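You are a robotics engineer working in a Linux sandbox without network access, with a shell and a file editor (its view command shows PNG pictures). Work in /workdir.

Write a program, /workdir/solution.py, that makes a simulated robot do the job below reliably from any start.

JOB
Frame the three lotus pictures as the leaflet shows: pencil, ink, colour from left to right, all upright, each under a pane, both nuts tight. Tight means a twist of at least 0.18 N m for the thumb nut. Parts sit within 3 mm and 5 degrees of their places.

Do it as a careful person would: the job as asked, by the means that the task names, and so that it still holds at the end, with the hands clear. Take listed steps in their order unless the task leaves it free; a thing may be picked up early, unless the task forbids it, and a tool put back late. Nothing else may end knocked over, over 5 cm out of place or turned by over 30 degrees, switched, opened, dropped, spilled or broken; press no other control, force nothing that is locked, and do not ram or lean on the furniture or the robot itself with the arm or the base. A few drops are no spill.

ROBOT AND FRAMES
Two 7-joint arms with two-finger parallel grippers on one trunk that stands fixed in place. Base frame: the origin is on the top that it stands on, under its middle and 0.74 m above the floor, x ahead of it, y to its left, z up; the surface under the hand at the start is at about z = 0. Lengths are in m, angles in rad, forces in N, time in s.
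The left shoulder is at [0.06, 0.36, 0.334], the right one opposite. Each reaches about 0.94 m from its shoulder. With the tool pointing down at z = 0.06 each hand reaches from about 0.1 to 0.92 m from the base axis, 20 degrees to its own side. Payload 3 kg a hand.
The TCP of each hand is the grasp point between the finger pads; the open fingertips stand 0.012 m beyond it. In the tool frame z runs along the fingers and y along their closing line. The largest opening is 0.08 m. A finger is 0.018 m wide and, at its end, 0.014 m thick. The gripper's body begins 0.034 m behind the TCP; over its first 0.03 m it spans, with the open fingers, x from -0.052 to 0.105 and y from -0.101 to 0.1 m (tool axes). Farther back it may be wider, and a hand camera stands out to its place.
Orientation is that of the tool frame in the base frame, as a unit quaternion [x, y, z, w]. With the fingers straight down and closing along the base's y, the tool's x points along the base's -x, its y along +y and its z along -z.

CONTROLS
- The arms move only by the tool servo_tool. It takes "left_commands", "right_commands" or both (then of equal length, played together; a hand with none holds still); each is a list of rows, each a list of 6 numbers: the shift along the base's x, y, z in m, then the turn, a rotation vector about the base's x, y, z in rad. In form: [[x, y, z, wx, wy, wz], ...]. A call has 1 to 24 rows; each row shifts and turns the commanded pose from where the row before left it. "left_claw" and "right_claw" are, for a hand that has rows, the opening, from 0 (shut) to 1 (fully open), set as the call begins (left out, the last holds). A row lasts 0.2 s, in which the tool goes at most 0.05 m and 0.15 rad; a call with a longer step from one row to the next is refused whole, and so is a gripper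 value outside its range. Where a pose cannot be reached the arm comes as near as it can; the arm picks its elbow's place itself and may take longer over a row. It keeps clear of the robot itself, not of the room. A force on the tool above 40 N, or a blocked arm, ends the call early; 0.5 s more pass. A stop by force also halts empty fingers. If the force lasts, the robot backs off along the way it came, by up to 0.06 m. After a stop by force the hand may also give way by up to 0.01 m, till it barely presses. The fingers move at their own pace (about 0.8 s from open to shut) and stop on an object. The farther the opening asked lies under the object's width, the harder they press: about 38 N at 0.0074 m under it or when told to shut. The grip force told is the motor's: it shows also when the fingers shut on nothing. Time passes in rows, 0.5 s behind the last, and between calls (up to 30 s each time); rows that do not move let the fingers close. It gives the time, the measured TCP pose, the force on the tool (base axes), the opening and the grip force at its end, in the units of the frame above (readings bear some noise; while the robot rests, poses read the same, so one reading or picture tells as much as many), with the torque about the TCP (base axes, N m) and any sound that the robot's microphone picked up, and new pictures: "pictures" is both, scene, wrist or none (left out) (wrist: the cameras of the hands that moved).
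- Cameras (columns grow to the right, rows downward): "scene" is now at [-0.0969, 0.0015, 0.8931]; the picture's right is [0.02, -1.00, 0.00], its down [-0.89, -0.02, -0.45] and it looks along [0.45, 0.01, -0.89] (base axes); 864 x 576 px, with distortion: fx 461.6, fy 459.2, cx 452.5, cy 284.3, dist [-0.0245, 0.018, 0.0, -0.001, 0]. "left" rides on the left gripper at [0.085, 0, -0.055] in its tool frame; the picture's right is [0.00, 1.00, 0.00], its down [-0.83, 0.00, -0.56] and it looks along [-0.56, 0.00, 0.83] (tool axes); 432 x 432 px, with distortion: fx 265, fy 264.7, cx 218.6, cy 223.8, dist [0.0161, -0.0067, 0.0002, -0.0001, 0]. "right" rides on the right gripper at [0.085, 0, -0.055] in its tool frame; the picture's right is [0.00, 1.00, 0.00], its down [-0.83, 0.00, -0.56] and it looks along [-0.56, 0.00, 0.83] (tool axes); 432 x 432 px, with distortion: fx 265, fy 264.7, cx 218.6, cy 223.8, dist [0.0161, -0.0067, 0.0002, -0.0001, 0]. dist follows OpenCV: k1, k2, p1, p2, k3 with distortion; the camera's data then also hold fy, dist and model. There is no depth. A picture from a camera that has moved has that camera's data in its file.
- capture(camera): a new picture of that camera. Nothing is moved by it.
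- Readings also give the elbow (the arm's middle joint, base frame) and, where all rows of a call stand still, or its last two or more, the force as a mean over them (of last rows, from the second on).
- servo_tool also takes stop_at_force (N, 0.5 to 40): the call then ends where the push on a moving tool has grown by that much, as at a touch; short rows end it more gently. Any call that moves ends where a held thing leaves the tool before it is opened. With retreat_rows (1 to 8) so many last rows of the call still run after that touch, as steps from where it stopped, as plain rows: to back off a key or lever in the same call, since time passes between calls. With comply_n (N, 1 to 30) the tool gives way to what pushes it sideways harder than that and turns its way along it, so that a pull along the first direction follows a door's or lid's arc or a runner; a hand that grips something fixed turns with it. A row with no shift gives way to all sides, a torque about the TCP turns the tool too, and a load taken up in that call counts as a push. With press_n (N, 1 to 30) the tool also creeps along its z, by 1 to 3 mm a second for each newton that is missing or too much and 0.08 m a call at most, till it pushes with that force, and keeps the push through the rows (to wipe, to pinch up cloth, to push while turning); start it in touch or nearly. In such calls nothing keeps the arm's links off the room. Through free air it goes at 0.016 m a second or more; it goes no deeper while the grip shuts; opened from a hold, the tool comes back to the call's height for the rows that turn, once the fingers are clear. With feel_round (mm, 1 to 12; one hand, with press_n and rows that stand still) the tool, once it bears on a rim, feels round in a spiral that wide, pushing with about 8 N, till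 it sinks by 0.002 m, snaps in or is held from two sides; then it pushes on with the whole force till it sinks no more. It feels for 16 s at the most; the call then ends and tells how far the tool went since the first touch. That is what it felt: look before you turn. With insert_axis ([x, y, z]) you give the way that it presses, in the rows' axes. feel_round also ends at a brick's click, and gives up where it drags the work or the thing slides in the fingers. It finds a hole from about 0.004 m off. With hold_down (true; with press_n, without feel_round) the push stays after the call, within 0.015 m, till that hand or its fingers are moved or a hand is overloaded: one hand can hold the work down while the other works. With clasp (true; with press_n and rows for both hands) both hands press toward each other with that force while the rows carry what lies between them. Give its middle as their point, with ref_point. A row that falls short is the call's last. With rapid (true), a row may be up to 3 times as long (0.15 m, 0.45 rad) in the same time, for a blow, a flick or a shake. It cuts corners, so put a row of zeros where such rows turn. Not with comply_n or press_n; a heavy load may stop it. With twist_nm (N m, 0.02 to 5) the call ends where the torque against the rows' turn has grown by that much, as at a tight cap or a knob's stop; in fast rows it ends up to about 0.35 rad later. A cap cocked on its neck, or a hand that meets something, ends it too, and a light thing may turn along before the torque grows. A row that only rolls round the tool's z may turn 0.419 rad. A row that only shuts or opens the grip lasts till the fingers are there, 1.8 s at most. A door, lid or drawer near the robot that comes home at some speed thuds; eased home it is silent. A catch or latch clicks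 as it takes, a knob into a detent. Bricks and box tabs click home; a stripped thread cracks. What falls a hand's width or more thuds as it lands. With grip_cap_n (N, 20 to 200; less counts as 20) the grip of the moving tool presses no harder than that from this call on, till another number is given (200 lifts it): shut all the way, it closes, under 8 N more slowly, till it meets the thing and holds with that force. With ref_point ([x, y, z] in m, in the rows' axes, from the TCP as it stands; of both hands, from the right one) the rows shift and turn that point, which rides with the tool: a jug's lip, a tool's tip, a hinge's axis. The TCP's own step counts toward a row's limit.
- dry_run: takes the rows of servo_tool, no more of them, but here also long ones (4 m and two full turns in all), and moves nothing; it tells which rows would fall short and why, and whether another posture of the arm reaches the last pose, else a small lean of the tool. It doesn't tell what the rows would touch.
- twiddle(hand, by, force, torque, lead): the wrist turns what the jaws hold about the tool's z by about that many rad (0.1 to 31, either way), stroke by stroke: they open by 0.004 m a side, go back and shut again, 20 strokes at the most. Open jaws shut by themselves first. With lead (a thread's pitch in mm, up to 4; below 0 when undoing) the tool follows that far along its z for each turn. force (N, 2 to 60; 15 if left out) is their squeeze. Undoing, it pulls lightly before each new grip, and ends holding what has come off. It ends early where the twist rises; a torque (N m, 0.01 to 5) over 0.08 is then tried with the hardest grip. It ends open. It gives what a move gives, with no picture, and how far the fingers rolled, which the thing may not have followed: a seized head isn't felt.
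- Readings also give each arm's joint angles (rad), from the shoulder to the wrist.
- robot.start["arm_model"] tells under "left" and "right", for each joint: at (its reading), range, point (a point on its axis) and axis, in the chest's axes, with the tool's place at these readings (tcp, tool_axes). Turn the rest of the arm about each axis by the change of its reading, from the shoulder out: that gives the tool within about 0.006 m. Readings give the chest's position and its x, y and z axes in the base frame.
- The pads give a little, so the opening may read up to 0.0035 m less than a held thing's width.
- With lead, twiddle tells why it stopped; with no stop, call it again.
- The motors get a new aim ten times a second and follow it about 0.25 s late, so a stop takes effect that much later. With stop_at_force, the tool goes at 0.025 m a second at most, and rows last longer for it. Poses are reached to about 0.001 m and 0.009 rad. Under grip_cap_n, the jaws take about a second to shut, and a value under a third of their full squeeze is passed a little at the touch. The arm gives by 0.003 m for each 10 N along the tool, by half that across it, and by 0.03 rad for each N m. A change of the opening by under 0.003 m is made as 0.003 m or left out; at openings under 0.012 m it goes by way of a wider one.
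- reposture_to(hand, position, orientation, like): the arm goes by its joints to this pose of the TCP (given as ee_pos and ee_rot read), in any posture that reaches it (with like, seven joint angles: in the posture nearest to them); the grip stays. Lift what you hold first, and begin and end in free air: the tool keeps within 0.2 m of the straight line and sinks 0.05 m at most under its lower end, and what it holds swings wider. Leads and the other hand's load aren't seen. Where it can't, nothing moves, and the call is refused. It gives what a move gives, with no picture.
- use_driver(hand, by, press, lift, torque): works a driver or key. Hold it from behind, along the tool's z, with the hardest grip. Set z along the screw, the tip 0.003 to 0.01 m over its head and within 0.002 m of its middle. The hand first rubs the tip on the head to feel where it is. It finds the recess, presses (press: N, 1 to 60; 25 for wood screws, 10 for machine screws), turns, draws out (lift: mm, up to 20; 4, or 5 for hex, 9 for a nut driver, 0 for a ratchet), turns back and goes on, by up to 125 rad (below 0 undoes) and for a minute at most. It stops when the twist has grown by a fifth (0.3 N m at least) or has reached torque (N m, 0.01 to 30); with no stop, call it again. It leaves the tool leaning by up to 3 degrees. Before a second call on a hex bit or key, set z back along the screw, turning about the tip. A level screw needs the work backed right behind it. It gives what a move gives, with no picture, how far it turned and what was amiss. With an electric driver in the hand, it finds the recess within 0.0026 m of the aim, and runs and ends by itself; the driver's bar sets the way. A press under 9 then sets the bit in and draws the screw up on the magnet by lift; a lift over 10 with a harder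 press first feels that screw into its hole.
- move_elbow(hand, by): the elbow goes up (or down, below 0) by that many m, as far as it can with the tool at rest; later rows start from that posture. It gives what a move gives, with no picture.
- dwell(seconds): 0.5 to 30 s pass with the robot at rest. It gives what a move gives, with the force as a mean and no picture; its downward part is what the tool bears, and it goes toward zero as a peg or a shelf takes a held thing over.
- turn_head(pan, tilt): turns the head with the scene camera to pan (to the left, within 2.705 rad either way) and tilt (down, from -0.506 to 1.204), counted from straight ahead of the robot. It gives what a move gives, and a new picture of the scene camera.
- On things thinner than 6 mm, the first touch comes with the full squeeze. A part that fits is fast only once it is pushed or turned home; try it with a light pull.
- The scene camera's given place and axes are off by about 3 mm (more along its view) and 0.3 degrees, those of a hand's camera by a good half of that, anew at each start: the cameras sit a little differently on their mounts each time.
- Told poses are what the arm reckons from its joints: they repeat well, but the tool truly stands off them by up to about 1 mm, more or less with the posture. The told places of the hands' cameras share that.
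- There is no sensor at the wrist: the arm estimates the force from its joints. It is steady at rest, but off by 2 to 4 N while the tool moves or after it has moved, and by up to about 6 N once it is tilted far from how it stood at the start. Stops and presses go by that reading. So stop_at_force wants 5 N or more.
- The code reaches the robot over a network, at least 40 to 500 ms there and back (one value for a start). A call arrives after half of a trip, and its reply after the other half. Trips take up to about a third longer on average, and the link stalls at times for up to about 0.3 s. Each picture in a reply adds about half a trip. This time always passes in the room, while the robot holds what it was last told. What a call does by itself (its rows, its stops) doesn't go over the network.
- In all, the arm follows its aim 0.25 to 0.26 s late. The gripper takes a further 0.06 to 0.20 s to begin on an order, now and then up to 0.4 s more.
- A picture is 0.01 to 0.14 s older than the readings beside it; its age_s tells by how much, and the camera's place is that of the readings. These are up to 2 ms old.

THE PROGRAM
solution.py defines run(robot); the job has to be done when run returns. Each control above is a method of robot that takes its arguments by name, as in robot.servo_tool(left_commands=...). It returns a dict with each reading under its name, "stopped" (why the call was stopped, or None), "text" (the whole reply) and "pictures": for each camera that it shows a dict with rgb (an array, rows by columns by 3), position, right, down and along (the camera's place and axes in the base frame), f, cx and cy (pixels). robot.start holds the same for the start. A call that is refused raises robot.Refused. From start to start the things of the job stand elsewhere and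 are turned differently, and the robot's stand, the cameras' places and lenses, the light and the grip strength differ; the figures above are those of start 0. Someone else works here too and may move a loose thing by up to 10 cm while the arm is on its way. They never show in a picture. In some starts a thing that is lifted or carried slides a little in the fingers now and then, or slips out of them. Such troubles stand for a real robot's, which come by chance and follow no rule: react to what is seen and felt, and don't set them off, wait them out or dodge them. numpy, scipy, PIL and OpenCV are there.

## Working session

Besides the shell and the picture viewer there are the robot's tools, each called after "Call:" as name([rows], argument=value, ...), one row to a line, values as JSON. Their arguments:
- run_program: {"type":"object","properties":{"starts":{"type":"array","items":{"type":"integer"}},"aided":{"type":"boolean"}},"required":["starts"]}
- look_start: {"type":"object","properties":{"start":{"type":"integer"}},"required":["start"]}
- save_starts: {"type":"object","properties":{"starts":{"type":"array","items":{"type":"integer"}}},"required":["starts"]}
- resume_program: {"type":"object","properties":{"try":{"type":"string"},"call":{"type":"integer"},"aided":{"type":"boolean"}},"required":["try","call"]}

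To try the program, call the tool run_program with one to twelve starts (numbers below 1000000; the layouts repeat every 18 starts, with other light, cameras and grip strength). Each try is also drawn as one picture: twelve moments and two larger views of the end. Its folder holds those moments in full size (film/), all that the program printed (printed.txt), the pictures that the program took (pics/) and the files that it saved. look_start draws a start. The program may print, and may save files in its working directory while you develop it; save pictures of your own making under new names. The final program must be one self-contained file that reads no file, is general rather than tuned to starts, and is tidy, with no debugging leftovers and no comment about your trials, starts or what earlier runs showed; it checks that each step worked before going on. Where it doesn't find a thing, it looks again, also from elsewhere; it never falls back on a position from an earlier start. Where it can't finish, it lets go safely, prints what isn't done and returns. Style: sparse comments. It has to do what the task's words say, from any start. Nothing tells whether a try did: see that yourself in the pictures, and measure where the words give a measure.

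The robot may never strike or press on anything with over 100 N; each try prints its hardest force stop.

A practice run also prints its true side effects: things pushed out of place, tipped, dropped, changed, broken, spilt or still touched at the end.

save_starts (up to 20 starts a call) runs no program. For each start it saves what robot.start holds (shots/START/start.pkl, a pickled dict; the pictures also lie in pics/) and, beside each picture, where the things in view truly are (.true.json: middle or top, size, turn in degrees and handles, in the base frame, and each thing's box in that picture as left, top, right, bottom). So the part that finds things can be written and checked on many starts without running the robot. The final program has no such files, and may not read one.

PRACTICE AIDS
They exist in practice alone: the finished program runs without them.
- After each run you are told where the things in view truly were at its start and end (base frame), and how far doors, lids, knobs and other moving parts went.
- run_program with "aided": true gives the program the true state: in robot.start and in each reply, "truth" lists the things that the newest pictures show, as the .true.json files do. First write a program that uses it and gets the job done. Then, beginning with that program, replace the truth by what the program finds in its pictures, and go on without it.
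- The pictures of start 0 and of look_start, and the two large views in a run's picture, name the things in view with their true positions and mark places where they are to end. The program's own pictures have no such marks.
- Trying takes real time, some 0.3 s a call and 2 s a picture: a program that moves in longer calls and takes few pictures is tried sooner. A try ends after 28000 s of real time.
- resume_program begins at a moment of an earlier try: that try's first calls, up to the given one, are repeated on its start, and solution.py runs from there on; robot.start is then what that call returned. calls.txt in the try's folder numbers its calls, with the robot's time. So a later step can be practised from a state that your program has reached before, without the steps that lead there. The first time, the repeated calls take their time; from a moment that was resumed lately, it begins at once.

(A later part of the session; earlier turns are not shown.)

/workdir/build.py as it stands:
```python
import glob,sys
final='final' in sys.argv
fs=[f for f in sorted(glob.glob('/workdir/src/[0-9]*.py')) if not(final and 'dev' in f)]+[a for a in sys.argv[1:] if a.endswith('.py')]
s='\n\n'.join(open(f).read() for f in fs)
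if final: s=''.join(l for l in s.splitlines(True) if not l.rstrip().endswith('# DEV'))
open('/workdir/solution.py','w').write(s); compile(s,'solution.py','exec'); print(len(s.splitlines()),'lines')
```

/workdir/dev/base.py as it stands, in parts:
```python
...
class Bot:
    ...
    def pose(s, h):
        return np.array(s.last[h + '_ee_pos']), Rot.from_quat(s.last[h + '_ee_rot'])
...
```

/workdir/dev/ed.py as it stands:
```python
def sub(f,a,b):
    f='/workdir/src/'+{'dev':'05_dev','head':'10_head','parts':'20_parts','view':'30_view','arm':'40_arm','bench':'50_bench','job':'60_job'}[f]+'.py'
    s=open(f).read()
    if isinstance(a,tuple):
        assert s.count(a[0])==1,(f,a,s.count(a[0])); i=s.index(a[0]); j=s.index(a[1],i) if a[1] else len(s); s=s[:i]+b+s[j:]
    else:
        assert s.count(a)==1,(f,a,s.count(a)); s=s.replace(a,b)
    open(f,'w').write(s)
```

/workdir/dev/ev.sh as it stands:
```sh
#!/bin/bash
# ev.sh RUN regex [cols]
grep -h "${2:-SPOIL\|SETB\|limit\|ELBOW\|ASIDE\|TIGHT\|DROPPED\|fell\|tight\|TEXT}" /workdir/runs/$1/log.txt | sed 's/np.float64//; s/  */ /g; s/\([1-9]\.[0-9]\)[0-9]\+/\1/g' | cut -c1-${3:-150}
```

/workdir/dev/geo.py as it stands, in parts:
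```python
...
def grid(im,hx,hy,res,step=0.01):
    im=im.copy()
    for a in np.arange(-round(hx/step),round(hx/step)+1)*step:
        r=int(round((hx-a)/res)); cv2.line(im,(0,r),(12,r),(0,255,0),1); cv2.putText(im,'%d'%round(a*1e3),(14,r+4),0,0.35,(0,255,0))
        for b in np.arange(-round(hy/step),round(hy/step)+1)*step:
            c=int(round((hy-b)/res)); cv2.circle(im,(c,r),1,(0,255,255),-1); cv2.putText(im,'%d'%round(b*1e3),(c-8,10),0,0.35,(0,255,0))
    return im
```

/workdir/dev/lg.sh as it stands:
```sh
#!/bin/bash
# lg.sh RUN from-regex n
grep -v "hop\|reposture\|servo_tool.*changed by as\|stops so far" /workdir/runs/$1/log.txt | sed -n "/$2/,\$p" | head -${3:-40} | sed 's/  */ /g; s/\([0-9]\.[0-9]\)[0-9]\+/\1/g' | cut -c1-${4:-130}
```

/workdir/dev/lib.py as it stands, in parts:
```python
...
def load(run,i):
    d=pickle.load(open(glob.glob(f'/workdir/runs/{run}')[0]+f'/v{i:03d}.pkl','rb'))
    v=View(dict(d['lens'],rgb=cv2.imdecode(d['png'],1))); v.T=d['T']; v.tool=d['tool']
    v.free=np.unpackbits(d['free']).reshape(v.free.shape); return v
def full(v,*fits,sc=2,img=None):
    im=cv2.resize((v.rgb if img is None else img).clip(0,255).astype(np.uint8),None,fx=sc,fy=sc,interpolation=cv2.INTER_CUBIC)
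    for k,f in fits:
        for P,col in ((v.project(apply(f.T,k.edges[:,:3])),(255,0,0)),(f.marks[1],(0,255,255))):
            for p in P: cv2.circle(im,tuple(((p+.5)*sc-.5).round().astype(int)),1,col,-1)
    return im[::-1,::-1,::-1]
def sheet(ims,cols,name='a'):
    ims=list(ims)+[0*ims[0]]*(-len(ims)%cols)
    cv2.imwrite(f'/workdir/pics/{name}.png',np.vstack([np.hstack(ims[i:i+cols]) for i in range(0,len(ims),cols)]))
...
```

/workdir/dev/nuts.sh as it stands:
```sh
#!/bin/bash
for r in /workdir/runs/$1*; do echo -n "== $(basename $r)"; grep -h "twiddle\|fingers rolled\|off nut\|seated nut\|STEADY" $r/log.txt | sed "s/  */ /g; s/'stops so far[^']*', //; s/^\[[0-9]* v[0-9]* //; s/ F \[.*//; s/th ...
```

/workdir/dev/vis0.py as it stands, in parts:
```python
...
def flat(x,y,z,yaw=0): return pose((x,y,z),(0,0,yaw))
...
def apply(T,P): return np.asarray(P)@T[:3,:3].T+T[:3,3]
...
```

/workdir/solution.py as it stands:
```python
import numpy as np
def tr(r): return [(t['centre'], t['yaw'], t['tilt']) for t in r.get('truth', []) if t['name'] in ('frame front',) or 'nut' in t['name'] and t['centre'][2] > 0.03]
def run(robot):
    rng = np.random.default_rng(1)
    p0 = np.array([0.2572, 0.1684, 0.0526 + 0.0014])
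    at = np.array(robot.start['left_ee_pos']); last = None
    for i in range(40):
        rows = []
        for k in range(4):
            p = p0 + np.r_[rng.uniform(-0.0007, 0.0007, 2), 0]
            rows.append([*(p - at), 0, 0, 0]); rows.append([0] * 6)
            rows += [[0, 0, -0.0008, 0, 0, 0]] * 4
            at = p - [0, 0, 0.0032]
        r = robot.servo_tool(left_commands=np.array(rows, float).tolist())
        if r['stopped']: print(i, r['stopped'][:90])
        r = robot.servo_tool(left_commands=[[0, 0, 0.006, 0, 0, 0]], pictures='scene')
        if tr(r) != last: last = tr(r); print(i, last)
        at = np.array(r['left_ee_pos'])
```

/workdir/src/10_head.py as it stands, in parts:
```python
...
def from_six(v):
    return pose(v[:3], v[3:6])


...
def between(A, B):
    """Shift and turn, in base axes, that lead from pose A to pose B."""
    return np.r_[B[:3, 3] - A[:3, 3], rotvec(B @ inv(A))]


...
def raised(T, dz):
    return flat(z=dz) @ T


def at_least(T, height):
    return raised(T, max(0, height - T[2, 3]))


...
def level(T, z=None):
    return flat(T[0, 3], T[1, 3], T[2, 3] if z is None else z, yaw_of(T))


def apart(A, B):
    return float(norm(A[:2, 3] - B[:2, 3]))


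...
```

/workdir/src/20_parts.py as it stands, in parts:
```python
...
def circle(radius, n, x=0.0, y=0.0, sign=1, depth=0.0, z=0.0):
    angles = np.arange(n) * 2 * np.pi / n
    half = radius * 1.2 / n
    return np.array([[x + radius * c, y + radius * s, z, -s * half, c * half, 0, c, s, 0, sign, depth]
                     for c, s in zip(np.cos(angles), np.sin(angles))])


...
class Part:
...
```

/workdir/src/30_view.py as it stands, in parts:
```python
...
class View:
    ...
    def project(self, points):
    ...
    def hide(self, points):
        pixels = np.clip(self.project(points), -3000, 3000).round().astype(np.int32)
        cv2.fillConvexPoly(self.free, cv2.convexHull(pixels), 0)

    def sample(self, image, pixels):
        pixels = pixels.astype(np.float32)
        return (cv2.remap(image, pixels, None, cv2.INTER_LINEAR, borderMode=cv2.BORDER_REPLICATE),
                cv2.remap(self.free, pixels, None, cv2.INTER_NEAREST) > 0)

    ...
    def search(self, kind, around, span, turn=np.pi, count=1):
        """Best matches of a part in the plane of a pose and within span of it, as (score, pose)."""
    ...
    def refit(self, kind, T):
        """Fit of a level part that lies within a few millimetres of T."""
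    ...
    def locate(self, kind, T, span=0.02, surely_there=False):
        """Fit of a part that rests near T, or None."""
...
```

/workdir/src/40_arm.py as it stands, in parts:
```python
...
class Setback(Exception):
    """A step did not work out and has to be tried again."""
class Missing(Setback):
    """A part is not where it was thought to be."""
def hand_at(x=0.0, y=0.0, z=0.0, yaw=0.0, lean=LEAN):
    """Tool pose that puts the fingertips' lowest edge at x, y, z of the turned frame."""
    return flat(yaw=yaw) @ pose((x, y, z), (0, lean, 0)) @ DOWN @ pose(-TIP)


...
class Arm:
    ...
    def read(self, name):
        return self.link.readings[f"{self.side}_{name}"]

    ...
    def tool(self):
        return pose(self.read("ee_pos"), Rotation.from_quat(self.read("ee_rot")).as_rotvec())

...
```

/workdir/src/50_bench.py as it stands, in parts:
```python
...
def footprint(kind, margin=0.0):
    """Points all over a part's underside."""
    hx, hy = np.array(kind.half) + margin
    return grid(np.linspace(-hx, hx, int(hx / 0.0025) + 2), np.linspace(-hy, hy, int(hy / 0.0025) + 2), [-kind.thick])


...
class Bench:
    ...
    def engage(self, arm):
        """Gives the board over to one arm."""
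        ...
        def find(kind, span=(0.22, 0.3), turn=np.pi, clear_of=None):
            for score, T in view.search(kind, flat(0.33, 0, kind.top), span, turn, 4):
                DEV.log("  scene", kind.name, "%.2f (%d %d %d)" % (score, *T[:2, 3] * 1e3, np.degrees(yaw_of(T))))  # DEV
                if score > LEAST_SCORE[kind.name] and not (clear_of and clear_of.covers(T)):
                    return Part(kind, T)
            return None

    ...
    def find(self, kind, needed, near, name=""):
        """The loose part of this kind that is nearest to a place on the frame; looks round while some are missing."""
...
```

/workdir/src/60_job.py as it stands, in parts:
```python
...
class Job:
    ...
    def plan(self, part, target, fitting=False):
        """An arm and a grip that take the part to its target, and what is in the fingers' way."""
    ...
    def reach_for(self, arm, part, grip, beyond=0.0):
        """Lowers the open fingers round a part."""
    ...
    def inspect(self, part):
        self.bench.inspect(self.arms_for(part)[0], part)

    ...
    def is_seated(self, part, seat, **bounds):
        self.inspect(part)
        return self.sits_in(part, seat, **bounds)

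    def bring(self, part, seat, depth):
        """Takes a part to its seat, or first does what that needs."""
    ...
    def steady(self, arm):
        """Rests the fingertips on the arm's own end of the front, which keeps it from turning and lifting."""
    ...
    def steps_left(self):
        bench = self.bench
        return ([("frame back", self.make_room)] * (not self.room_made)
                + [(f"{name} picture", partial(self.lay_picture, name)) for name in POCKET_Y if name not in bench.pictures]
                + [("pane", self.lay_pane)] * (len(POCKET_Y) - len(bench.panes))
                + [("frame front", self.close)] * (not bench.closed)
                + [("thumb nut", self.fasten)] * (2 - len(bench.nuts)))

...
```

```bash
cd /workdir && cat > dev/t1.py <<'EOF'
exec(open('/workdir/dev/lib.py').read())
ims=[]
for i in (58,61):
    v=load('033_start35',i); T=flat(0.2448,0.0273,0.037,-0.0074)
    f=v.refit(FRONT,T); print(six(f.T)*1e3,f.support,len(f.marks[0]), six(v.tool@DOWN)*1e3)
    ims.append(full(v,(FRONT,f),sc=1.5,img=v.rgb*(0.6+0.4*v.free[...,None])))
sheet(ims,2)
EOF
python dev/t1.py; grep -h "frame again" runs/02[0-3]*/log.txt runs/033*/log.txt | awk '{print $(NF), $(NF-1)}' | sort -n | head -30 | tr '\n' ';'; cat runs/033_start*/printed.txt | sort | uniq -c
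```

```text
[238.58  30.    37.02  -0.01  -0.03 -15.07] 0.5714285714285714 14 [ 278.56 -105.16   69.43    3.25   -2.87 1035.7 ]
[245.38  27.35  37.43  -0.08  -0.64  -3.66] 0.8333333333333334 58 [ 280.48 -103.66   69.31   -2.3    -5.68  520.09]
8 0.67;9 0.62;10 0.71;11 0.64;11 0.83;12 0.67;14 0.67;15 0.55;15 0.55;15 0.55;15 0.55;15 0.58;15 0.75;15 1.00;16 0.55;16 0.57;16 0.60;16 0.63;16 0.63;16 0.63;17 0.60;17 0.60;17 0.63;17 0.65;17 0.67;17 0.67;17 0.83;18 0.57;18 0.65;18 0.65;      3 Setback: the nut is not where it was
      3 Setback: the pane slipped out of the fingers
      2 Setback: the picture slipped out of the fingers
      8 The pictures are framed.
```

View /workdir/pics/a.png

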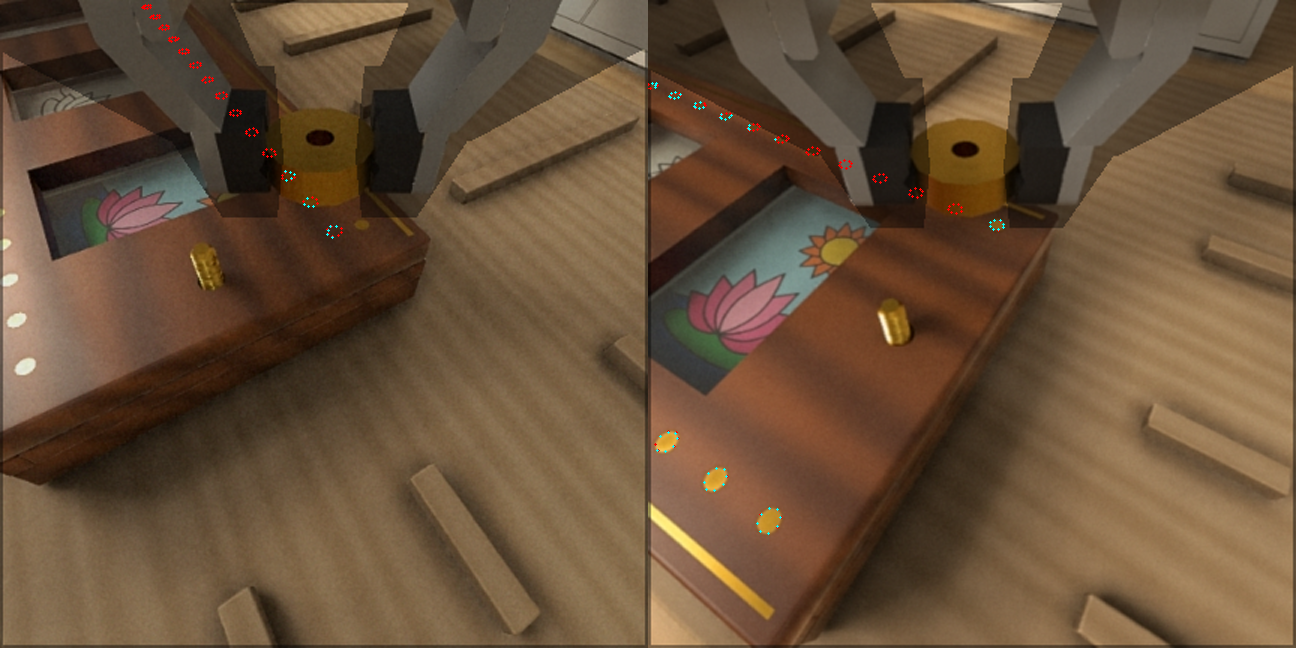

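```bash
cd /workdir && cat > dev/t1.py <<'EOF'
exec(open('/workdir/dev/lib.py').read())
import re, collections
DEV.log=lambda *a:0
low=collections.Counter(); tot=collections.Counter(); cases=[]
for f in sorted(glob.glob('/workdir/runs/0[123]*/log.txt')):
    run=f.split('/')[3]
    if run<'019': continue
    kind=None; T=None
    for l in open(f):
        m=re.search(r'BRING (\w+)',l)
        if m: kind=m.group(1)
        m=re.search(r'v(\d+) .*sight \w+ front \[(.*?)\]',l)
        if m:
            T=from_six(np.array(m.group(2).split(),float)/1e3); cases.append((run,int(m.group(1)),T,'s'))
        if 'twiddle' in l or 'SETBACK' in l: T=None
        if 'frame again' in l:
            s,n=l.split()[-2:]; tot[kind]+=1
            if float(s)<0.75: low[(run,kind)]+=1
            if kind=='nut' and T is not None: cases.append((run,int(re.search(r'v(\d+)',l).group(1)),T,'n'))
print(tot,low)
W=[BRASS,(-0.5,1,0),(-0.3,1,-0.4),(0,1,-0.5),(-0.2,1,-0.6),(0,1,0),(-0.4,1,-0.2)]
res=collections.defaultdict(list)
for run,i,T,tag in cases:
    v=load(run,i)
    if tag=='n': v.hide(apply(v.tool,grid([-.016,.016],[-.016,.016],[0,.016])))
    for w in W:
        FRONT.colour=w; f=v.refit(FRONT,level(T)); res[tag,w].append((f.support,len(f.marks[0]),apart(f.T,T)*1e3))
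for k,r in sorted(res.items()):
    r=np.array(r); print(k,len(r),'support min',np.sort(r[:,0])[:4],'mean %.3f'%r[:,0].mean(),'n',np.sort(r[:,1])[:3],'move',np.sort(r[:,2])[-3:])
EOF
python dev/t1.py
```

```text
Counter({'pane': 173, 'picture': 91, 'front': 87, 'nut': 44}) Counter({('019_start3', 'pane'): 47, ('020_start1', 'front'): 19, ('020_start5', 'front'): 17, ('020_start0', 'front'): 11, ('020_start3', 'front'): 5, ('023_start14', 'nut'): 2, ('019_start0', 'front'): 1, ('019_start4', 'front'): 1, ('019_start6', 'front'): 1, ('021_start7', 'nut'): 1, ('033_start35', 'nut'): 1})
('n', (-0.5, 1, 0)) 26 support min [0.75 0.84 0.89 0.91] mean 0.963 n [ 9. 15. 23.] move [0.95 1.1  1.1 ]
('n', (-0.4, 1, -0.2)) 26 support min [0.72 0.88 0.92 0.94] mean 0.976 n [15. 18. 23.] move [1.1  1.1  7.39]
('n', (-0.3, 1, -0.4)) 26 support min [0.72 0.86 0.95 0.98] mean 0.980 n [15. 23. 23.] move [1.1  1.1  5.98]
('n', (-0.2, 1, -0.6)) 26 support min [0.67 0.9  0.97 0.98] mean 0.982 n [ 8. 15. 23.] move [0.95 1.1  1.1 ]
('n', (0, 1, -0.5)) 26 support min [0.67 0.81 0.88 0.91] mean 0.957 n [ 8. 15. 23.] move [0.95 1.1  1.1 ]
('n', (0, 1, 0)) 26 support min [0.65 0.67 0.78 0.81] mean 0.908 n [ 8. 15. 23.] move [0.97 1.1  1.13]
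('n', (0.3, 0.7, -1)) 26 support min [0.67 0.8  0.88 0.96] mean 0.971 n [ 8. 11. 16.] move [1.11 2.22 5.28]
('s', (-0.5, 1, 0)) 231 support min [0.43 0.48 0.81 0.84] mean 0.990 n [ 82. 131. 139.] move [0.24 6.91 6.92]
('s', (-0.4, 1, -0.2)) 231 support min [0.44 0.5  0.84 0.85] mean 0.991 n [ 80. 131. 140.] move [0.24 7.55 8.4 ]
('s', (-0.3, 1, -0.4)) 231 support min [0.42 0.53 0.83 0.87] mean 0.992 n [ 85. 139. 141.] move [ 0.25  8.39 11.73]
('s', (-0.2, 1, -0.6)) 231 support min [0.43 0.48 0.85 0.88] mean 0.992 n [ 80. 136. 141.] move [ 0.27  7.77 11.88]
('s', (0, 1, -0.5)) 231 support min [0.39 0.49 0.74 0.87] mean 0.990 n [ 80. 104. 142.] move [0.24 7.39 9.  ]
('s', (0, 1, 0)) 231 support min [0.4  0.47 0.62 0.67] mean 0.985 n [ 80. 111. 141.] move [0.22 7.74 8.98]
('s', (0.3, 0.7, -1)) 231 support min [0.37 0.46 0.83 0.84] mean 0.991 n [ 78.  98. 138.] move [ 0.29  7.13 10.81]
```

```bash
cd /workdir && cat > dev/t1.py <<'EOF'
exec(open('/workdir/dev/lib.py').read())
v=load('033_start35',58); v.hide(apply(v.tool,grid([-.016,.016],[-.016,.016],[0,.016]))); M=inv(v.tool)@v.T
for name,off in [('now',(0.035,0,0)),('+2cm',(0.035,0,0.02)),('+3',(0.035,0,0.03)),('in3',(0.035,0.03,0)),('0 in4',(0,0.04,0)),('0 in5 +1',(0,0.05,0.01)),('0 in3 +2',(0,0.03,0.02)),('0 0 +2',(0,0,0.02)),('0 0 +3',(0,0,0.03))]:
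    out=[]
    for yaw in np.arange(-6,6)*np.pi/6:
        tool=flat(off[0],-STUD_Y+off[1],0.0305+off[2])@hand_at(-TIP[0],0,-0.0108,yaw,0); v.T=tool@M
        s=v.sample(v.rgb,v.project(FRONT.edges[None,:,:3]))[1][0]; near=FRONT.edges[:,1]<-0.02
        out.append('%2d/%2d'%((s&near&(FRONT.edges[:,0]>0)).sum(),(s&near&(FRONT.edges[:,0]<0)).sum()))
    print('%-9s'%name,*out)
EOF
python dev/t1.py
```

```text
now       56/21 55/24 59/32 48/22 48/40 32/30 32/36 23/24  0/24 24/40  8/32 64/28
+2cm      62/19 59/40 62/40 56/38 64/40 56/32 64/42 46/32 16/64 16/56 27/28 64/ 0
+3        64/24 64/40 63/43 56/46 64/40 61/32 64/48 64/40 20/64 24/58 32/24 64/ 0
in3       64/19 64/32 48/32 40/38 40/56 32/44 28/52 21/40 16/40 24/48 24/32 64/36
0 in4     64/ 8 64/24 64/40 56/56 40/64 24/64  8/64 16/64 29/64 48/48 64/30 64/16
0 in5 +1  64/13 64/23 64/32 54/54 32/64 24/64 13/64 24/64 32/64 55/55 64/32 64/24
0 in3 +2  64/16 64/32 64/48 64/64 48/64 32/64 16/64 13/64 24/64 47/48 64/24 64/13
0 0 +2    53/32 64/40 48/54 56/56 51/48 40/61 32/50  0/59  8/64 31/32 64/ 8 64/ 0
0 0 +3    56/33 64/51 48/56 56/56 56/48 48/64 33/56  0/64 16/64 32/32 64/16 64/ 0
```

```bash
cd /workdir && cp -r src src_old5 && cd dev && cat > e1.py <<'EOF'
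from ed import sub
sub('parts', "PAPER, BRASS = (-0.4, 0, 1), (0.3, 0.7, -1)", "PAPER, BRASS, GILT = (-0.4, 0, 1), (0.3, 0.7, -1), (-0.3, 1, -0.4)")
sub('parts', "             BRASS, np.vstack([circle(0.0022", "             GILT, np.vstack([circle(0.0022")
sub('job', '''        aside = flat({NUT: 0.035, FRONT: 0.118}.get(kind, LANE + 0.005))
''', '''        aside = {NUT: flat(0.035, -0.03 * np.sign(seat[1, 3])), FRONT: flat(0.118)}.get(kind, flat(LANE + 0.005))
''')
sub('job', '''TWIST, LEAST_TWIST = 0.28, 0.22
''', '''STARTING, TIGHTENING = [(10, 0.28)], [(18, 0.28), (18, 0.28), (10, 0.28), (3, 0.22)]  # rad, N m
''')
sub('job', '''        self.room_made, self.misses = False, 0
''', '''        self.room_made, self.misses = False, 0
        self.studs_to_do = [STUD_Y, -STUD_Y, STUD_Y]
''')
sub('job', ('    def steady(self, arm):', '    def steps_left'), '''    def screw(self, nut, spells):
        """Runs a nut down its stud; tells whether the twist rose to a tight one."""
        nut.T = level(nut.T)
        arm, grip, _ = self.plan(nut, nut.T, fitting=True)
        if not arm:
            raise Missing("the stud is out of reach")
        self.reach_for(self.bench.engage(arm), nut, replace(grip, force=200))
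        lowest = self.bench.frame_top + NUT.thick
        for by, torque in spells:
            stopped = self.link("twiddle", hand=arm.side, by=by, torque=torque, lead=THREAD_PITCH_MM)["stopped"]
            arm.aim = arm.tool
            if stopped:
                break
            nut.T = at_least(raised(nut.T, -by / (2 * np.pi) * THREAD_PITCH_MM / 1000), lowest)
            arm.go(pose(between(arm.aim, nut.T @ grip.hand)[:3]) @ arm.aim, step=0.001)
        arm.go(raised(arm.aim, 0.03), step=0.01)
        return "twist" in (stopped or "")

    def fasten(self):
        """Starts a nut on the next stud, and tightens it if the other stud has one, too."""
        bench, y = self.bench, self.studs_to_do[0]
        tight, started = flat(0, y, NUT.thick), flat(0, y, NUT.thick + THREAD_LENGTH)
        if y in bench.nuts:
            bench.nuts.remove(y)
            bench.loose.append(Part(NUT, bench.front.T @ started))
        nut = bench.find(NUT, 2 - len(bench.nuts), tight)
        if not self.is_seated(nut, started, above=0.003):
            return self.bring(nut, started, STUD_LENGTH - FRONT.thick - THREAD_LENGTH)
        twisted = self.screw(nut, TIGHTENING if bench.nuts else STARTING)
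        self.inspect(bench.front)
        if apply(bench.front.T, footprint(FRONT))[:, 2].max() > BACK.top + 0.002:
            raise Setback("the front does not lie flat")
        if bench.nuts and not (twisted and self.is_seated(nut, tight, above=0.0045)):
            raise Setback("the nut is not tight yet")
        DEV.log("TIGHT" if bench.nuts else "STARTED", y)  # DEV
        bench.loose.remove(nut)
        bench.nuts.append(self.studs_to_do.pop(0))

''')
sub('job', '''[("thumb nut", self.fasten)] * (2 - len(bench.nuts)))''', '''[(f"{'left' if y > 0 else 'right'} thumb nut", self.fasten) for y in self.studs_to_do])''')
sub('job', "        left = [name for name, _ in self.steps_left()]\n", "        left = dict(self.steps_left())\n")
sub('job', '''[("pane", self.lay_pane)] * (len(POCKET_Y) - len(bench.panes))''', '''[(f"pane on the {name} picture", self.lay_pane) for name in POCKET_Y if name not in bench.panes]''')
sub('bench', "self.front.T @ flat(0, y, NUT.thick))", "self.front.T @ flat(0, y, NUT.thick + THREAD_LENGTH))")
EOF
python e1.py && cd .. && cat > dev/x_drop.py <<'EOF'
DEV.DROP = {'front': 1, 'nut': 0.8, 'back': 1}; DEV.ROWS = (4, 22); DEV.EACH = 2; DEV.MOST = 6
EOF
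python build.py dev/x_drop.py && sed -i 's/TIGHT/TIGHT\\|STARTED/' dev/ev.sh
```

```text
1339 lines
```

Call:
run_program(starts=[16,17,20,22,25,27])

```text
start 16: the program ran to its end; ended at 1063 s after 506 calls; force stops 0; side effects: none; picture: runs/038_start16/film.png
truly, at the start (base frame, m): frame back middle [0.235, 0.037, 0.029], turned -90.0 degrees; pencil picture middle [0.366, 0.251, 0.017], turned -90.0 degrees; acrylic pane middle [0.363, -0.179, 0.017], turned -90.0 degrees; ink picture middle [0.237, 0.357, 0.017], turned -90.0 degrees; acrylic pane middle [0.232, -0.283, 0.017], turned -90.0 degrees; colour picture middle [0.236, 0.252, 0.017], turned -90.0 degrees; acrylic pane middle [0.233, -0.178, 0.017], turned -90.0 degrees; frame front middle [0.4, 0.035, 0.02], turned -90.0 degrees; thumb nut middle [0.333, 0.422, 0.015], turned -63.0 degrees; thumb nut middle [0.32, -0.296, 0.015], turned -153.0 degrees; framing leaflet middle [0.608, 0.05, 0.133], turned -91.0 degrees; framing board middle [0.32, 0.036, 0.008], turned -90.0 degrees
truly, at the end (base frame, m): frame back middle [0.236, 0.031, 0.029], turned -92.0 degrees; pencil picture middle [0.239, 0.111, 0.022], turned -92.0 degrees; acrylic pane middle [0.239, 0.111, 0.026], turned -92.0 degrees; ink picture middle [0.237, 0.031, 0.022], turned -92.0 degrees; acrylic pane middle [0.234, -0.048, 0.026], turned -92.0 degrees; colour picture middle [0.234, -0.049, 0.022], turned -92.0 degrees; acrylic pane middle [0.236, 0.031, 0.026], turned -92.0 degrees; frame front middle [0.235, 0.032, 0.032], turned -92.0 degrees; thumb nut middle [0.241, 0.163, 0.044], turned -86.0 degrees; thumb nut middle [0.231, -0.101, 0.044], turned -176.0 degrees
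Setback: the front slipped out of the fingers
Setback: the nut slipped out of the fingers
Setback: the nut is not where it was
Setback: the nut slipped out of the fingers
The pictures are framed.

start 17: the program ran to its end; ended at 1458 s after 657 calls; force stops 0; side effects: none; picture: runs/038_start17/film.png
truly, at the start (base frame, m): frame back middle [0.245, 0.026, 0.029], turned -91.0 degrees; pencil picture middle [0.377, 0.24, 0.017], turned -91.0 degrees; acrylic pane middle [0.373, -0.19, 0.017], turned -91.0 degrees; ink picture middle [0.248, 0.346, 0.017], turned -91.0 degrees; acrylic pane middle [0.242, -0.294, 0.017], turned -91.0 degrees; colour picture middle [0.247, 0.241, 0.017], turned -91.0 degrees; acrylic pane middle [0.243, -0.189, 0.017], turned -91.0 degrees; frame front middle [0.41, 0.025, 0.02], turned -91.0 degrees; thumb nut middle [0.316, 0.411, 0.015], turned -121.0 degrees; thumb nut middle [0.332, -0.281, 0.015], turned -134.0 degrees; framing leaflet middle [0.63, 0.049, 0.133], turned -89.0 degrees; framing board middle [0.33, 0.026, 0.008], turned -91.0 degrees
truly, at the end (base frame, m): frame back middle [0.247, 0.024, 0.029], turned -91.0 degrees; pencil picture middle [0.25, 0.105, 0.022], turned -91.0 degrees; acrylic pane middle [0.25, 0.104, 0.026], turned -91.0 degrees; ink picture middle [0.248, 0.025, 0.022], turned -91.0 degrees; acrylic pane middle [0.246, -0.055, 0.026], turned -91.0 degrees; colour picture middle [0.246, -0.056, 0.022], turned -91.0 degrees; acrylic pane middle [0.248, 0.024, 0.026], turned -91.0 degrees; frame front middle [0.247, 0.025, 0.032], turned -91.0 degrees; thumb nut middle [0.25, 0.156, 0.044], turned -110.0 degrees; thumb nut middle [0.244, -0.108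, 0.044], turned -143.0 degrees
Setback: the picture slipped out of the fingers
Setback: the pane slipped out of the fingers
Setback: the pane slipped out of the fingers
Setback: the grip missed the pane
Setback: the pane sits badly in the hand
Setback: the front slipped out of the fingers
Setback: the nut slipped out of the fingers
Setback: the nut slipped out of the fingers
Setback: the nut slipped out of the fingers
Setback: the nut slipped out of the fingers
Setback: the nut slipped out of the fingers
The pictures are framed.

start 20: the program ran to its end; ended at 1225 s after 590 calls; force stops 0; side effects: none; picture: runs/038_start20/film.png
truly, at the start (base frame, m): frame back middle [0.258, 0.035, 0.029], turned -91.0 degrees; pencil picture middle [0.392, 0.247, 0.017], turned -91.0 degrees; acrylic pane middle [0.384, -0.183, 0.017], turned -91.0 degrees; ink picture middle [0.264, 0.355, 0.017], turned -91.0 degrees; acrylic pane middle [0.252, -0.285, 0.017], turned -91.0 degrees; colour picture middle [0.262, 0.25, 0.017], turned -91.0 degrees; acrylic pane middle [0.254, -0.18, 0.017], turned -91.0 degrees; frame front middle [0.423, 0.031, 0.02], turned -91.0 degrees; thumb nut middle [0.348, 0.38, 0.015], turned 79.0 degrees; thumb nut middle [0.37, -0.327, 0.015], turned 20.0 degrees; framing leaflet middle [0.623, -0.037, 0.133], turned -90.0 degrees; framing board middle [0.343, 0.033, 0.008], turned -91.0 degrees
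truly, at the end (base frame, m): frame back middle [0.257, 0.032, 0.029], turned -92.0 degrees; pencil picture middle [0.26, 0.111, 0.022], turned -92.0 degrees; acrylic pane middle [0.26, 0.112, 0.026], turned -92.0 degrees; ink picture middle [0.258, 0.032, 0.022], turned -92.0 degrees; acrylic pane middle [0.255, -0.047, 0.026], turned -92.0 degrees; colour picture middle [0.255, -0.048, 0.022], turned -92.0 degrees; acrylic pane middle [0.258, 0.032, 0.026], turned -92.0 degrees; frame front middle [0.257, 0.032, 0.032], turned -92.0 degrees; thumb nut middle [0.261, 0.164, 0.044], turned 70.0 degrees; thumb nut middle [0.253, -0.1, 0.044], turned 7.0 degrees
Setback: something is in the way of the picture
Setback: the picture sits badly in the hand
Setback: the picture slipped out of the fingers
Setback: the front slipped out of the fingers
Setback: the nut slipped out of the fingers
Setback: the nut slipped out of the fingers
Setback: the nut slipped out of the fingers
The pictures are framed.

start 22: the program ran to its end; ended at 1099 s after 528 calls; force stops 0; side effects: none; picture: runs/038_start22/film.png
truly, at the start (base frame, m): frame back middle [0.207, 0.066, 0.029], turned 118.0 degrees; pencil picture middle [0.382, 0.287, 0.017], turned -90.0 degrees; acrylic pane middle [0.38, -0.143, 0.017], turned -90.0 degrees; ink picture middle [0.253, 0.393, 0.017], turned -90.0 degrees; acrylic pane middle [0.249, -0.247, 0.017], turned -90.0 degrees; colour picture middle [0.252, 0.288, 0.017], turned -90.0 degrees; acrylic pane middle [0.25, -0.142, 0.017], turned -90.0 degrees; frame front middle [0.416, 0.072, 0.02], turned -90.0 degrees; thumb nut middle [0.36, 0.425, 0.015], turned 107.0 degrees; thumb nut middle [0.404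, -0.202, 0.015], turned 153.0 degrees; framing leaflet middle [0.623, 0.098, 0.133], turned -90.0 degrees; framing board middle [0.336, 0.072, 0.008], turned -90.0 degrees
truly, at the end (base frame, m): frame back middle [0.252, 0.067, 0.029], turned 89.0 degrees; pencil picture middle [0.253, 0.147, 0.022], turned -91.0 degrees; acrylic pane middle [0.253, 0.147, 0.026], turned -91.0 degrees; ink picture middle [0.253, 0.066, 0.022], turned -91.0 degrees; acrylic pane middle [0.251, -0.013, 0.026], turned -91.0 degrees; colour picture middle [0.252, -0.013, 0.022], turned -91.0 degrees; acrylic pane middle [0.252, 0.067, 0.026], turned -91.0 degrees; frame front middle [0.252, 0.067, 0.032], turned -91.0 degrees; thumb nut middle [0.254, 0.199, 0.044], turned 98.0 degrees; thumb nut middle [0.25, -0.065, 0.044], turned 142.0 degrees; framing leaflet middle [0.623, 0.098, 0.133], turned -90.0 degrees
Setback: the picture slipped out of the fingers
Setback: the picture slipped out of the fingers
Setback: the pane slipped out of the fingers
Setback: the front slipped out of the fingers
The pictures are framed.

start 25: the program ran to its end; ended at 1221 s after 571 calls; force stops 0; side effects: none; picture: runs/038_start25/film.png
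truly, at the start (base frame, m): frame back middle [0.212, 0.092, 0.029], turned 128.0 degrees; pencil picture middle [0.4, 0.295, 0.017], turned -90.0 degrees; acrylic pane middle [0.4, -0.135, 0.017], turned -90.0 degrees; ink picture middle [0.27, 0.4, 0.017], turned -90.0 degrees; acrylic pane middle [0.27, -0.24, 0.017], turned -90.0 degrees; colour picture middle [0.27, 0.295, 0.017], turned -90.0 degrees; acrylic pane middle [0.27, -0.135, 0.017], turned -90.0 degrees; frame front middle [0.435, 0.08, 0.02], turned -90.0 degrees; thumb nut middle [0.373, 0.389, 0.015], turned -2.0 degrees; thumb nut middle [0.376, -0.203, 0.015], turned -38.0 degrees; framing leaflet middle [0.625, 0.08, 0.133], turned -90.0 degrees; framing board middle [0.355, 0.08, 0.008], turned -90.0 degrees
truly, at the end (base frame, m): frame back middle [0.272, 0.077, 0.029], turned 90.0 degrees; pencil picture middle [0.273, 0.158, 0.022], turned -90.0 degrees; acrylic pane middle [0.272, 0.158, 0.026], turned -90.0 degrees; ink picture middle [0.272, 0.078, 0.022], turned -90.0 degrees; acrylic pane middle [0.271, -0.002, 0.026], turned -90.0 degrees; colour picture middle [0.271, -0.003, 0.022], turned -91.0 degrees; acrylic pane middle [0.272, 0.078, 0.026], turned -90.0 degrees; frame front middle [0.271, 0.077, 0.032], turned -90.0 degrees; thumb nut middle [0.273, 0.209, 0.044], turned -17.0 degrees; thumb nut middle [0.271, -0.055, 0.044], turned -52.0 degrees
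Setback: the front slipped out of the fingers
Setback: the front slipped out of the fingers
Setback: the nut slipped out of the fingers
Setback: the nut slipped out of the fingers
Setback: the nut slipped out of the fingers
The pictures are framed.

start 27: the program ran to its end; ended at 876 s after 629 calls; force stops 0; side effects: none; picture: runs/038_start27/film.png
truly, at the start (base frame, m): frame back middle [0.181, -0.095, 0.029], turned -82.0 degrees; pencil picture middle [0.366, 0.136, 0.017], turned -87.0 degrees; acrylic pane middle [0.389, -0.294, 0.017], turned -87.0 degrees; ink picture middle [0.23, 0.234, 0.017], turned -87.0 degrees; acrylic pane middle [0.264, -0.405, 0.017], turned -87.0 degrees; colour picture middle [0.236, 0.129, 0.017], turned -87.0 degrees; acrylic pane middle [0.259, -0.301, 0.017], turned -87.0 degrees; frame front middle [0.412, -0.077, 0.02], turned -87.0 degrees; thumb nut middle [0.309, 0.343, 0.007], turned -60.0 degrees; thumb nut middle [0.343, -0.46, 0.015], turned 65.0 degrees; framing leaflet middle [0.633, -0.048, 0.133], turned -90.0 degrees; framing board middle [0.332, -0.081, 0.008], turned -87.0 degrees; painting t-shirt middle [0.218, -0.826, 0.026], its own corners (two of the hem, then the upper outer ends) [[0.235, -0.834, 0.001], [0.201, -0.775, 0.001], [0.179, -0.739, 0.005], [0.284, -0.899, 0.001]], the middle of its top edge [0.217, -0.711, 0.001], 24% lying open
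truly, at the end (base frame, m): frame back middle [0.246, -0.063, 0.029], turned -85.0 degrees; pencil picture middle [0.239, 0.017, 0.022], turned -85.0 degrees; acrylic pane middle [0.238, 0.016, 0.026], turned -84.0 degrees; ink picture middle [0.246, -0.063, 0.022], turned -85.0 degrees; acrylic pane middle [0.264, -0.405, 0.017], turned -87.0 degrees; colour picture middle [0.254, -0.142, 0.022], turned -85.0 degrees; acrylic pane middle [0.3, -0.291, 0.015], turned -87.0 degrees; frame front middle [0.412, -0.077, 0.02], turned -87.0 degrees; thumb nut middle [0.309, 0.343, 0.007], turned -60.0 degrees; thumb nut middle [0.343, -0.46, 0.015], turned 65.0 degrees
Setback: the back slipped out of the fingers
Setback: the pane slipped out of the fingers
Setback: the pane is not where it was
Setback: the pane is not where it was
Setback: the pane is not where it was
Setback: the pane is not where it was
Setback: the pane is not where it was
Setback: the pane is not where it was
Setback: the pane is not where it was
Setback: the pane is not where it was
Setback: the pane is not where it was
Setback: the pane is not where it was
Setback: the pane is not where it was
Setback: the pane is not where it was
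Setback: the pane is not where it was
Setback: the pane is not where it was
Setback: the pane is not where it was
Setback: the pane is not where it was
Setback: the pane is not where it was
Setback: the pane is not where it was
Not done: pane on the ink picture, pane on the colour picture, frame front, left thumb nut, right thumb nut
```

```bash
cd /workdir && dev/lg.sh 038_start27 "LAID pencil pane" 62 150; for r in runs/038*; do echo "== $r"; dev/ev.sh $(basename $r) "DROPPED\|fell\|rolled\|TIGHT\|STARTED" 100 | sed "s/^\[[0-9]* v[0-9]* //; s/'fingers rolled: //; s/, 'strokes.*twist.*/ TW/; s/, 'strokes.*//" | grep -v "fell" | tr '\n' ' ' | cut -c1-700; echo; done
```

```text
[240 v35 369s] LAID pencil pane
[244 v36 373s] sight right pane [ 259.4 -300.4 17.8 -0.0 0.0 65.6] moved [ 0.1 1.5 -0.1 -0.0 0.0 9.9] 1.0
[244 v36 373s] BRING pane right
[248 v37 378s] sight right back [250. -85.6 27.0 0.1 0.0 65.8] moved [-1.2 1.1 0.0 0.2 0.0 0.5] 0.9
[250 v38 380s] sight right pane [ 259.5 -300.4 17.7 -0.0 0.1 60.9] moved [ 0.1 0.0 -0.0 -0.0 0.1 -4.7] 1.0
[252 v38 386s] at grip [ 0.1 -0.5 0.3] [ -2.7 0. 12. 500. 0. ] 0.0 0.0
[253 v38 387s] shut 541 17.4
[255 v38 390s] servo_tool right [ 342.9 -280.2 43.5] F [0.0, 1.0, 0.6] [-0.2 -0.0 0.0] w 0.0 stopped in row 7 (right hand): the held thing left the to
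[255 v38 390s] SETBACK the pane slipped out of the fingers
[257 v38 392s] fell [ 345.0 -279.8 15.4 4.5 -134.1 67.1 ]
[261 v39 397s] best pane [ 307.7 -292.3 31.7 400.8 276.9 -10.2] 0.6
[261 v39 397s] sight right pane [ 307.7 -292.3 31.7 400.8 276.9 -10.2] moved [-37.3 -12.4 16.3 388.2 422.6 -48.6] 0.6
[261 v39 397s] LEVER right [ 309.5 -266.9 54.7]
[265 v39 417s] servo_tool right [ 311.7 -221.6 25.8] F [-1.0, -3.5, 3.1] [-0.0 -0.0 0.1] w 0.0 
[270 v40 427s] scene board 0.4 (334 -82 3)
[270 v40 427s] scene back 0.7 (244 -64 5)
[270 v40 427s] scene front 0.6 (410 -74 2)
[270 v40 427s] found nut 0.8 (345 -459 3)
[270 v40 427s] found nut 0.8 (306 339 3)
[270 v40 427s] found pane 0.7 (301 -292 3)
[274 v41 433s] sight right back [245.4 -62.8 27.1 0.0 0.0 103.7] moved [1.4 1.1 0.1 0.0 0.0 5.2] 1.0
[274 v41 433s] tint 0.4 [ 123. 111. 0. 0. 0. -1570.8]
[274 v41 433s] spotted [ 123. 111. 0.8 -0.0 -0.0 -1570.8 ]
[278 v42 438s] best pane [ 358.1 61.2 27.7 30.7 -28.5 -1443.8] 0.3
[278 v42 438s] refined [ 123. 111. 0.8 -0.0 -0.0 -1570.8 ]
[282 v43 442s] best pane [ 356.2 60.2 28. 0. 0. -1467.0] 0.0
[282 v43 442s] SETBACK the pane is not where it was
[290 v44 452s] scene board 0.5 (334 -82 3)
[290 v44 452s] scene back 0.7 (244 -64 5)
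[290 v44 452s] scene front 0.6 (410 -76 2)
[290 v44 452s] found nut 0.8 (345 -459 3)
[290 v44 452s] found nut 0.8 (306 339 3)
[290 v44 452s] found pane 0.7 (301 -292 3)
[294 v45 458s] sight right back [245.3 -63.2 27.0 0.1 0.0 104. ] moved [1.3 0.7 0.0 0.1 0.0 5.5] 0.9
[294 v45 458s] tint 0.4 [ 123. 112. 0. 0. 0. -1570.8]
[294 v45 458s] spotted [ 123. 112. 0.9 -0.1 -0.1 -1570.8 ]
[298 v46 463s] best pane [ 357.5 60.0 31.6 117.9 34.0 -1456.8] 0.3
[298 v46 463s] refined [ 123. 112. 0.9 -0.1 -0.1 -1570.8 ]
[302 v47 467s] best pane [ 356.0 60.9 28. 0. 0. -1466.8 ] 0.0
[302 v47 467s] SETBACK the pane is not where it was
[310 v48 477s] scene board 0.5 (334 -82 3)
[310 v48 477s] scene back 0.7 (244 -64 5)
[310 v48 477s] scene front 0.6 (410 -76 2)
[310 v48 477s] found nut 0.8 (345 -459 3)
[310 v48 477s] found nut 0.8 (306 339 3)
[310 v48 477s] found pane 0.7 (301 -292 3)
[314 v49 484s] sight right back [245.4 -63.2 27.1 0.3 0.0 103.7] moved [1.4 0.7 0.1 0.3 0.0 5.2] 0.9
[314 v49 484s] tint 0.4 [ 123. 112. 0. 0. 0. -1570.8]
[314 v49 484s] spotted [ 123. 112. 0.8 -0.2 -0.3 -1570.8 ]
[318 v50 488s] best pane [ 356.0 62.7 34.6 -127.7 -161.1 -1506.1] 0.4
[318 v50 488s] refined [ 123. 112. 0.8 -0.2 -0.3 -1570.8 ]
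[322 v51 492s] best pane [ 356.2 60.9 28. 0. 0. -1467.0] 0.0
[322 v51 492s] SETBACK the pane is not where it was
[330 v52 502s] scene board 0.4 (334 -82 3)
[330 v52 502s] scene back 0.7 (244 -64 5)
[330 v52 502s] scene front 0.6 (410 -74 2)
[330 v52 502s] found nut 0.8 (345 -459 3)
[330 v52 502s] found nut 0.8 (306 339 3)
[330 v52 502s] found pane 0.7 (301 -292 3)
[334 v53 508s] sight right back [245.4 -62.9 27.0 0.2 0.0 103.1] moved [1.4 1.0 0.0 0.2 0.0 4.7 ] 1.0
[334 v53 508s] tint 0.4 [ 123. 113. 0. 0. 0. -1570.8]
[334 v53 508s] spotted [ 123. 113. 0.9 -0.1 -0.2 -1570.8 ]
== runs/038_start16
434s] DROPPED front [117.6 2.2 18.2 -0.55 -1.8 -0.93] 466s] DROPPED nut [ 94.7 385.9 3.9 0.32 -0.07 -1.7] 607s] [10.001' 619s] STARTED 0.132 642s] DROPPED nut [ 87.5 -332.1 3.6 0.32 -0.06 7.3] 766s] [17.2' 831s] [15.7' 878s] [4.7' TW 898s] TIGHT -0.132 986s] [16.7' 1045s] [11.1' TW 1059s] TIGHT 0.132 

== runs/038_start17
688s] DROPPED front [117.4 1.6 17.5 0.15 -3.9 -3.0] 727s] DROPPED nut [ 65.9 385.2 4.4 0.08 0.01 1.3] 760s] DROPPED nut [ 92.2 283.4 3.6 0.07 0.01 1.0] 936s] [10.001' 950s] STARTED 0.132 976s] DROPPED nut [ 88. -307.3 4.1 0.23 -0.39 5.4] 1007s] DROPPED nut [144.4 -88.7 4.0 0.01 0.02 1.7] 1142s] [17.2' 1207s] [15.7' 1251s] [5.2' TW 1276s] TIGHT -0.132 1366s] [16.7' 1435s] [11.5' TW 1452s] TIGHT 0.132 

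== runs/038_start20
543s] DROPPED front [118.3 -0.09 18.2 -1.0 5.2 0.93] 574s] DROPPED nut [ 83. 346.6 3.9 0.03 -0.08 -0.62] 641s] DROPPED nut [ 34.6 101.0 30.82 -0. -0.06 -1.6 ] 775s] [10.001' 788s] STARTED 0.132 810s] DROPPED nut [ 117.4 -360.22 4.0 0.01 -0.01 -0.71] 934s] [17.2' 999s] [15.7' 1037s] [5.0' TW 1057s] TIGHT -0.132 1146s] [16.7' 1206s] [10.612' TW 1221s] TIGHT 0.132 

== runs/038_start22
533s] DROPPED front [-0.21 0.61 39.6 1.8 3.1 -2.3] 682s] [10.001' 694s] STARTED 0.132 814s] [17.2' 878s] [15.7' 916s] [4.8' TW 936s] TIGHT -0.132 1023s] [16.7' 1081s] [11.0' TW 1095s] TIGHT 0.132 

== runs/038_start25
479s] DROPPED front [117.4 1.8 17.7 7.5 0.34 -5.8] 510s] DROPPED front [ 20.62 1.5 35.8 4.6 347.1 -6.1] 577s] DROPPED nut [104.8 307.4 3.7 0.21 0.02 -11.9] 710s] [10.001' 722s] STARTED 0.132 742s] DROPPED nut [ 101.0 -284.8 3.1 0.19 -2. -5.2] 768s] DROPPED nut [ 34.7 -102.9 32.6 -0.31 -16.9 -2.9] 892s] [17.2' 955s] [15.7' 992s] [5.2' TW 1011s] TIGHT -0.132 1097s] [16.7' 1163s] [15.7' 1202s] [4.5' TW 1216s] TIGHT 0.132 

== runs/038_start27
77s] DROPPED back [-0.25 -0.23 10.14 0.41 5.9 -1.9] 
```

```bash
cd /workdir && cat > dev/t1.py <<'EOF'
exec(open('/workdir/dev/lib.py').read())
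import re
for f in sorted(glob.glob('/workdir/runs/0[123]*/log.txt')):
    run=f.split('/')[3]; st=0
    if run<'019': continue
    for l in open(f):
        if 'held thing left' in l: st=1
        elif st==1 and 'fell' in l: st=2
        elif st==2 and ('sight' in l or 'SETB' in l):
            st=0; m=re.search(r'v(\d+).*sight (\w)\w+ (\w+).*moved \[(.*?)\] (.*)',l)
            if not m: print(run,'lost',end='; ')
            elif m.group(3)!='back': print(run[:3]+run[9:],'v'+m.group(1),m.group(2),m.group(3),np.array(m.group(4).split(),float)[:3].round(),m.group(5),end='; ')
v=load('038_start27',39); T=from_six(np.array([345.0,-279.8,15.4,4.5,-134.1,67.1])/1e3)
f=v.locate(PANE,T,0.035); g=v.locate(PANE,T,0.06); print(six(g.T)*1e3,g.support)
sheet([full(v,(PANE,f),sc=1.5),full(v,(PANE,g),sc=1.5)],2)
EOF
python dev/t1.py
```

```text
0190 v23 l picture [-13.  28.   3.] 0.85; 0190 v33 l picture [-4. 30.  2.] 0.96; 0191 v28 l picture [ 0. -0. -0.] 1.00; 0200 v41 r pane [-28. -39.   7.] 1.00; 0200 v108 l front [0. 0. 0.] 1.00; 0201 v28 l picture [29. -0.  3.] 1.00; 0201 v103 l front [-1. -0.  1.] 1.00; 0210 v28 l picture [21. -1.  3.] 1.00; 0218 v19 l picture [27.  7.  4.] 1.00; 0218 v29 l picture [ 1. 30.  2.] 1.00; 0218 v31 l picture [ 0. 26.  2.] 1.00; 0219 v24 l picture [0. 1. 0.] 1.00; 02211 v25 l picture [ 2. -0.  5.] 1.00; 03321 v27 l picture [ 2. 28.  2.] 1.00; 03332 v25 l picture [28. -1.  2.] 0.92; 03817 v24 l picture [ 1. 28.  1.] 1.00; 03817 v31 r pane [29. -9.  1.] 1.00; 03817 v65 l nut [-16.  44.  -3.] 0.90; 03820 v27 l picture [-1. 27.  2.] 1.00; 03822 v20 l picture [ 1.  1. -0.] 1.00; 03822 v25 l picture [-3.  4.  1.] 1.00; 03827 v39 r pane [-37. -12.  16.] 0.67;    best pane [ 307.73 -292.32   31.75  400.2   277.42  -10.37] 0.67
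[ 300.99 -291.84   14.54    9.8   151.48   67.39] 1.0
```

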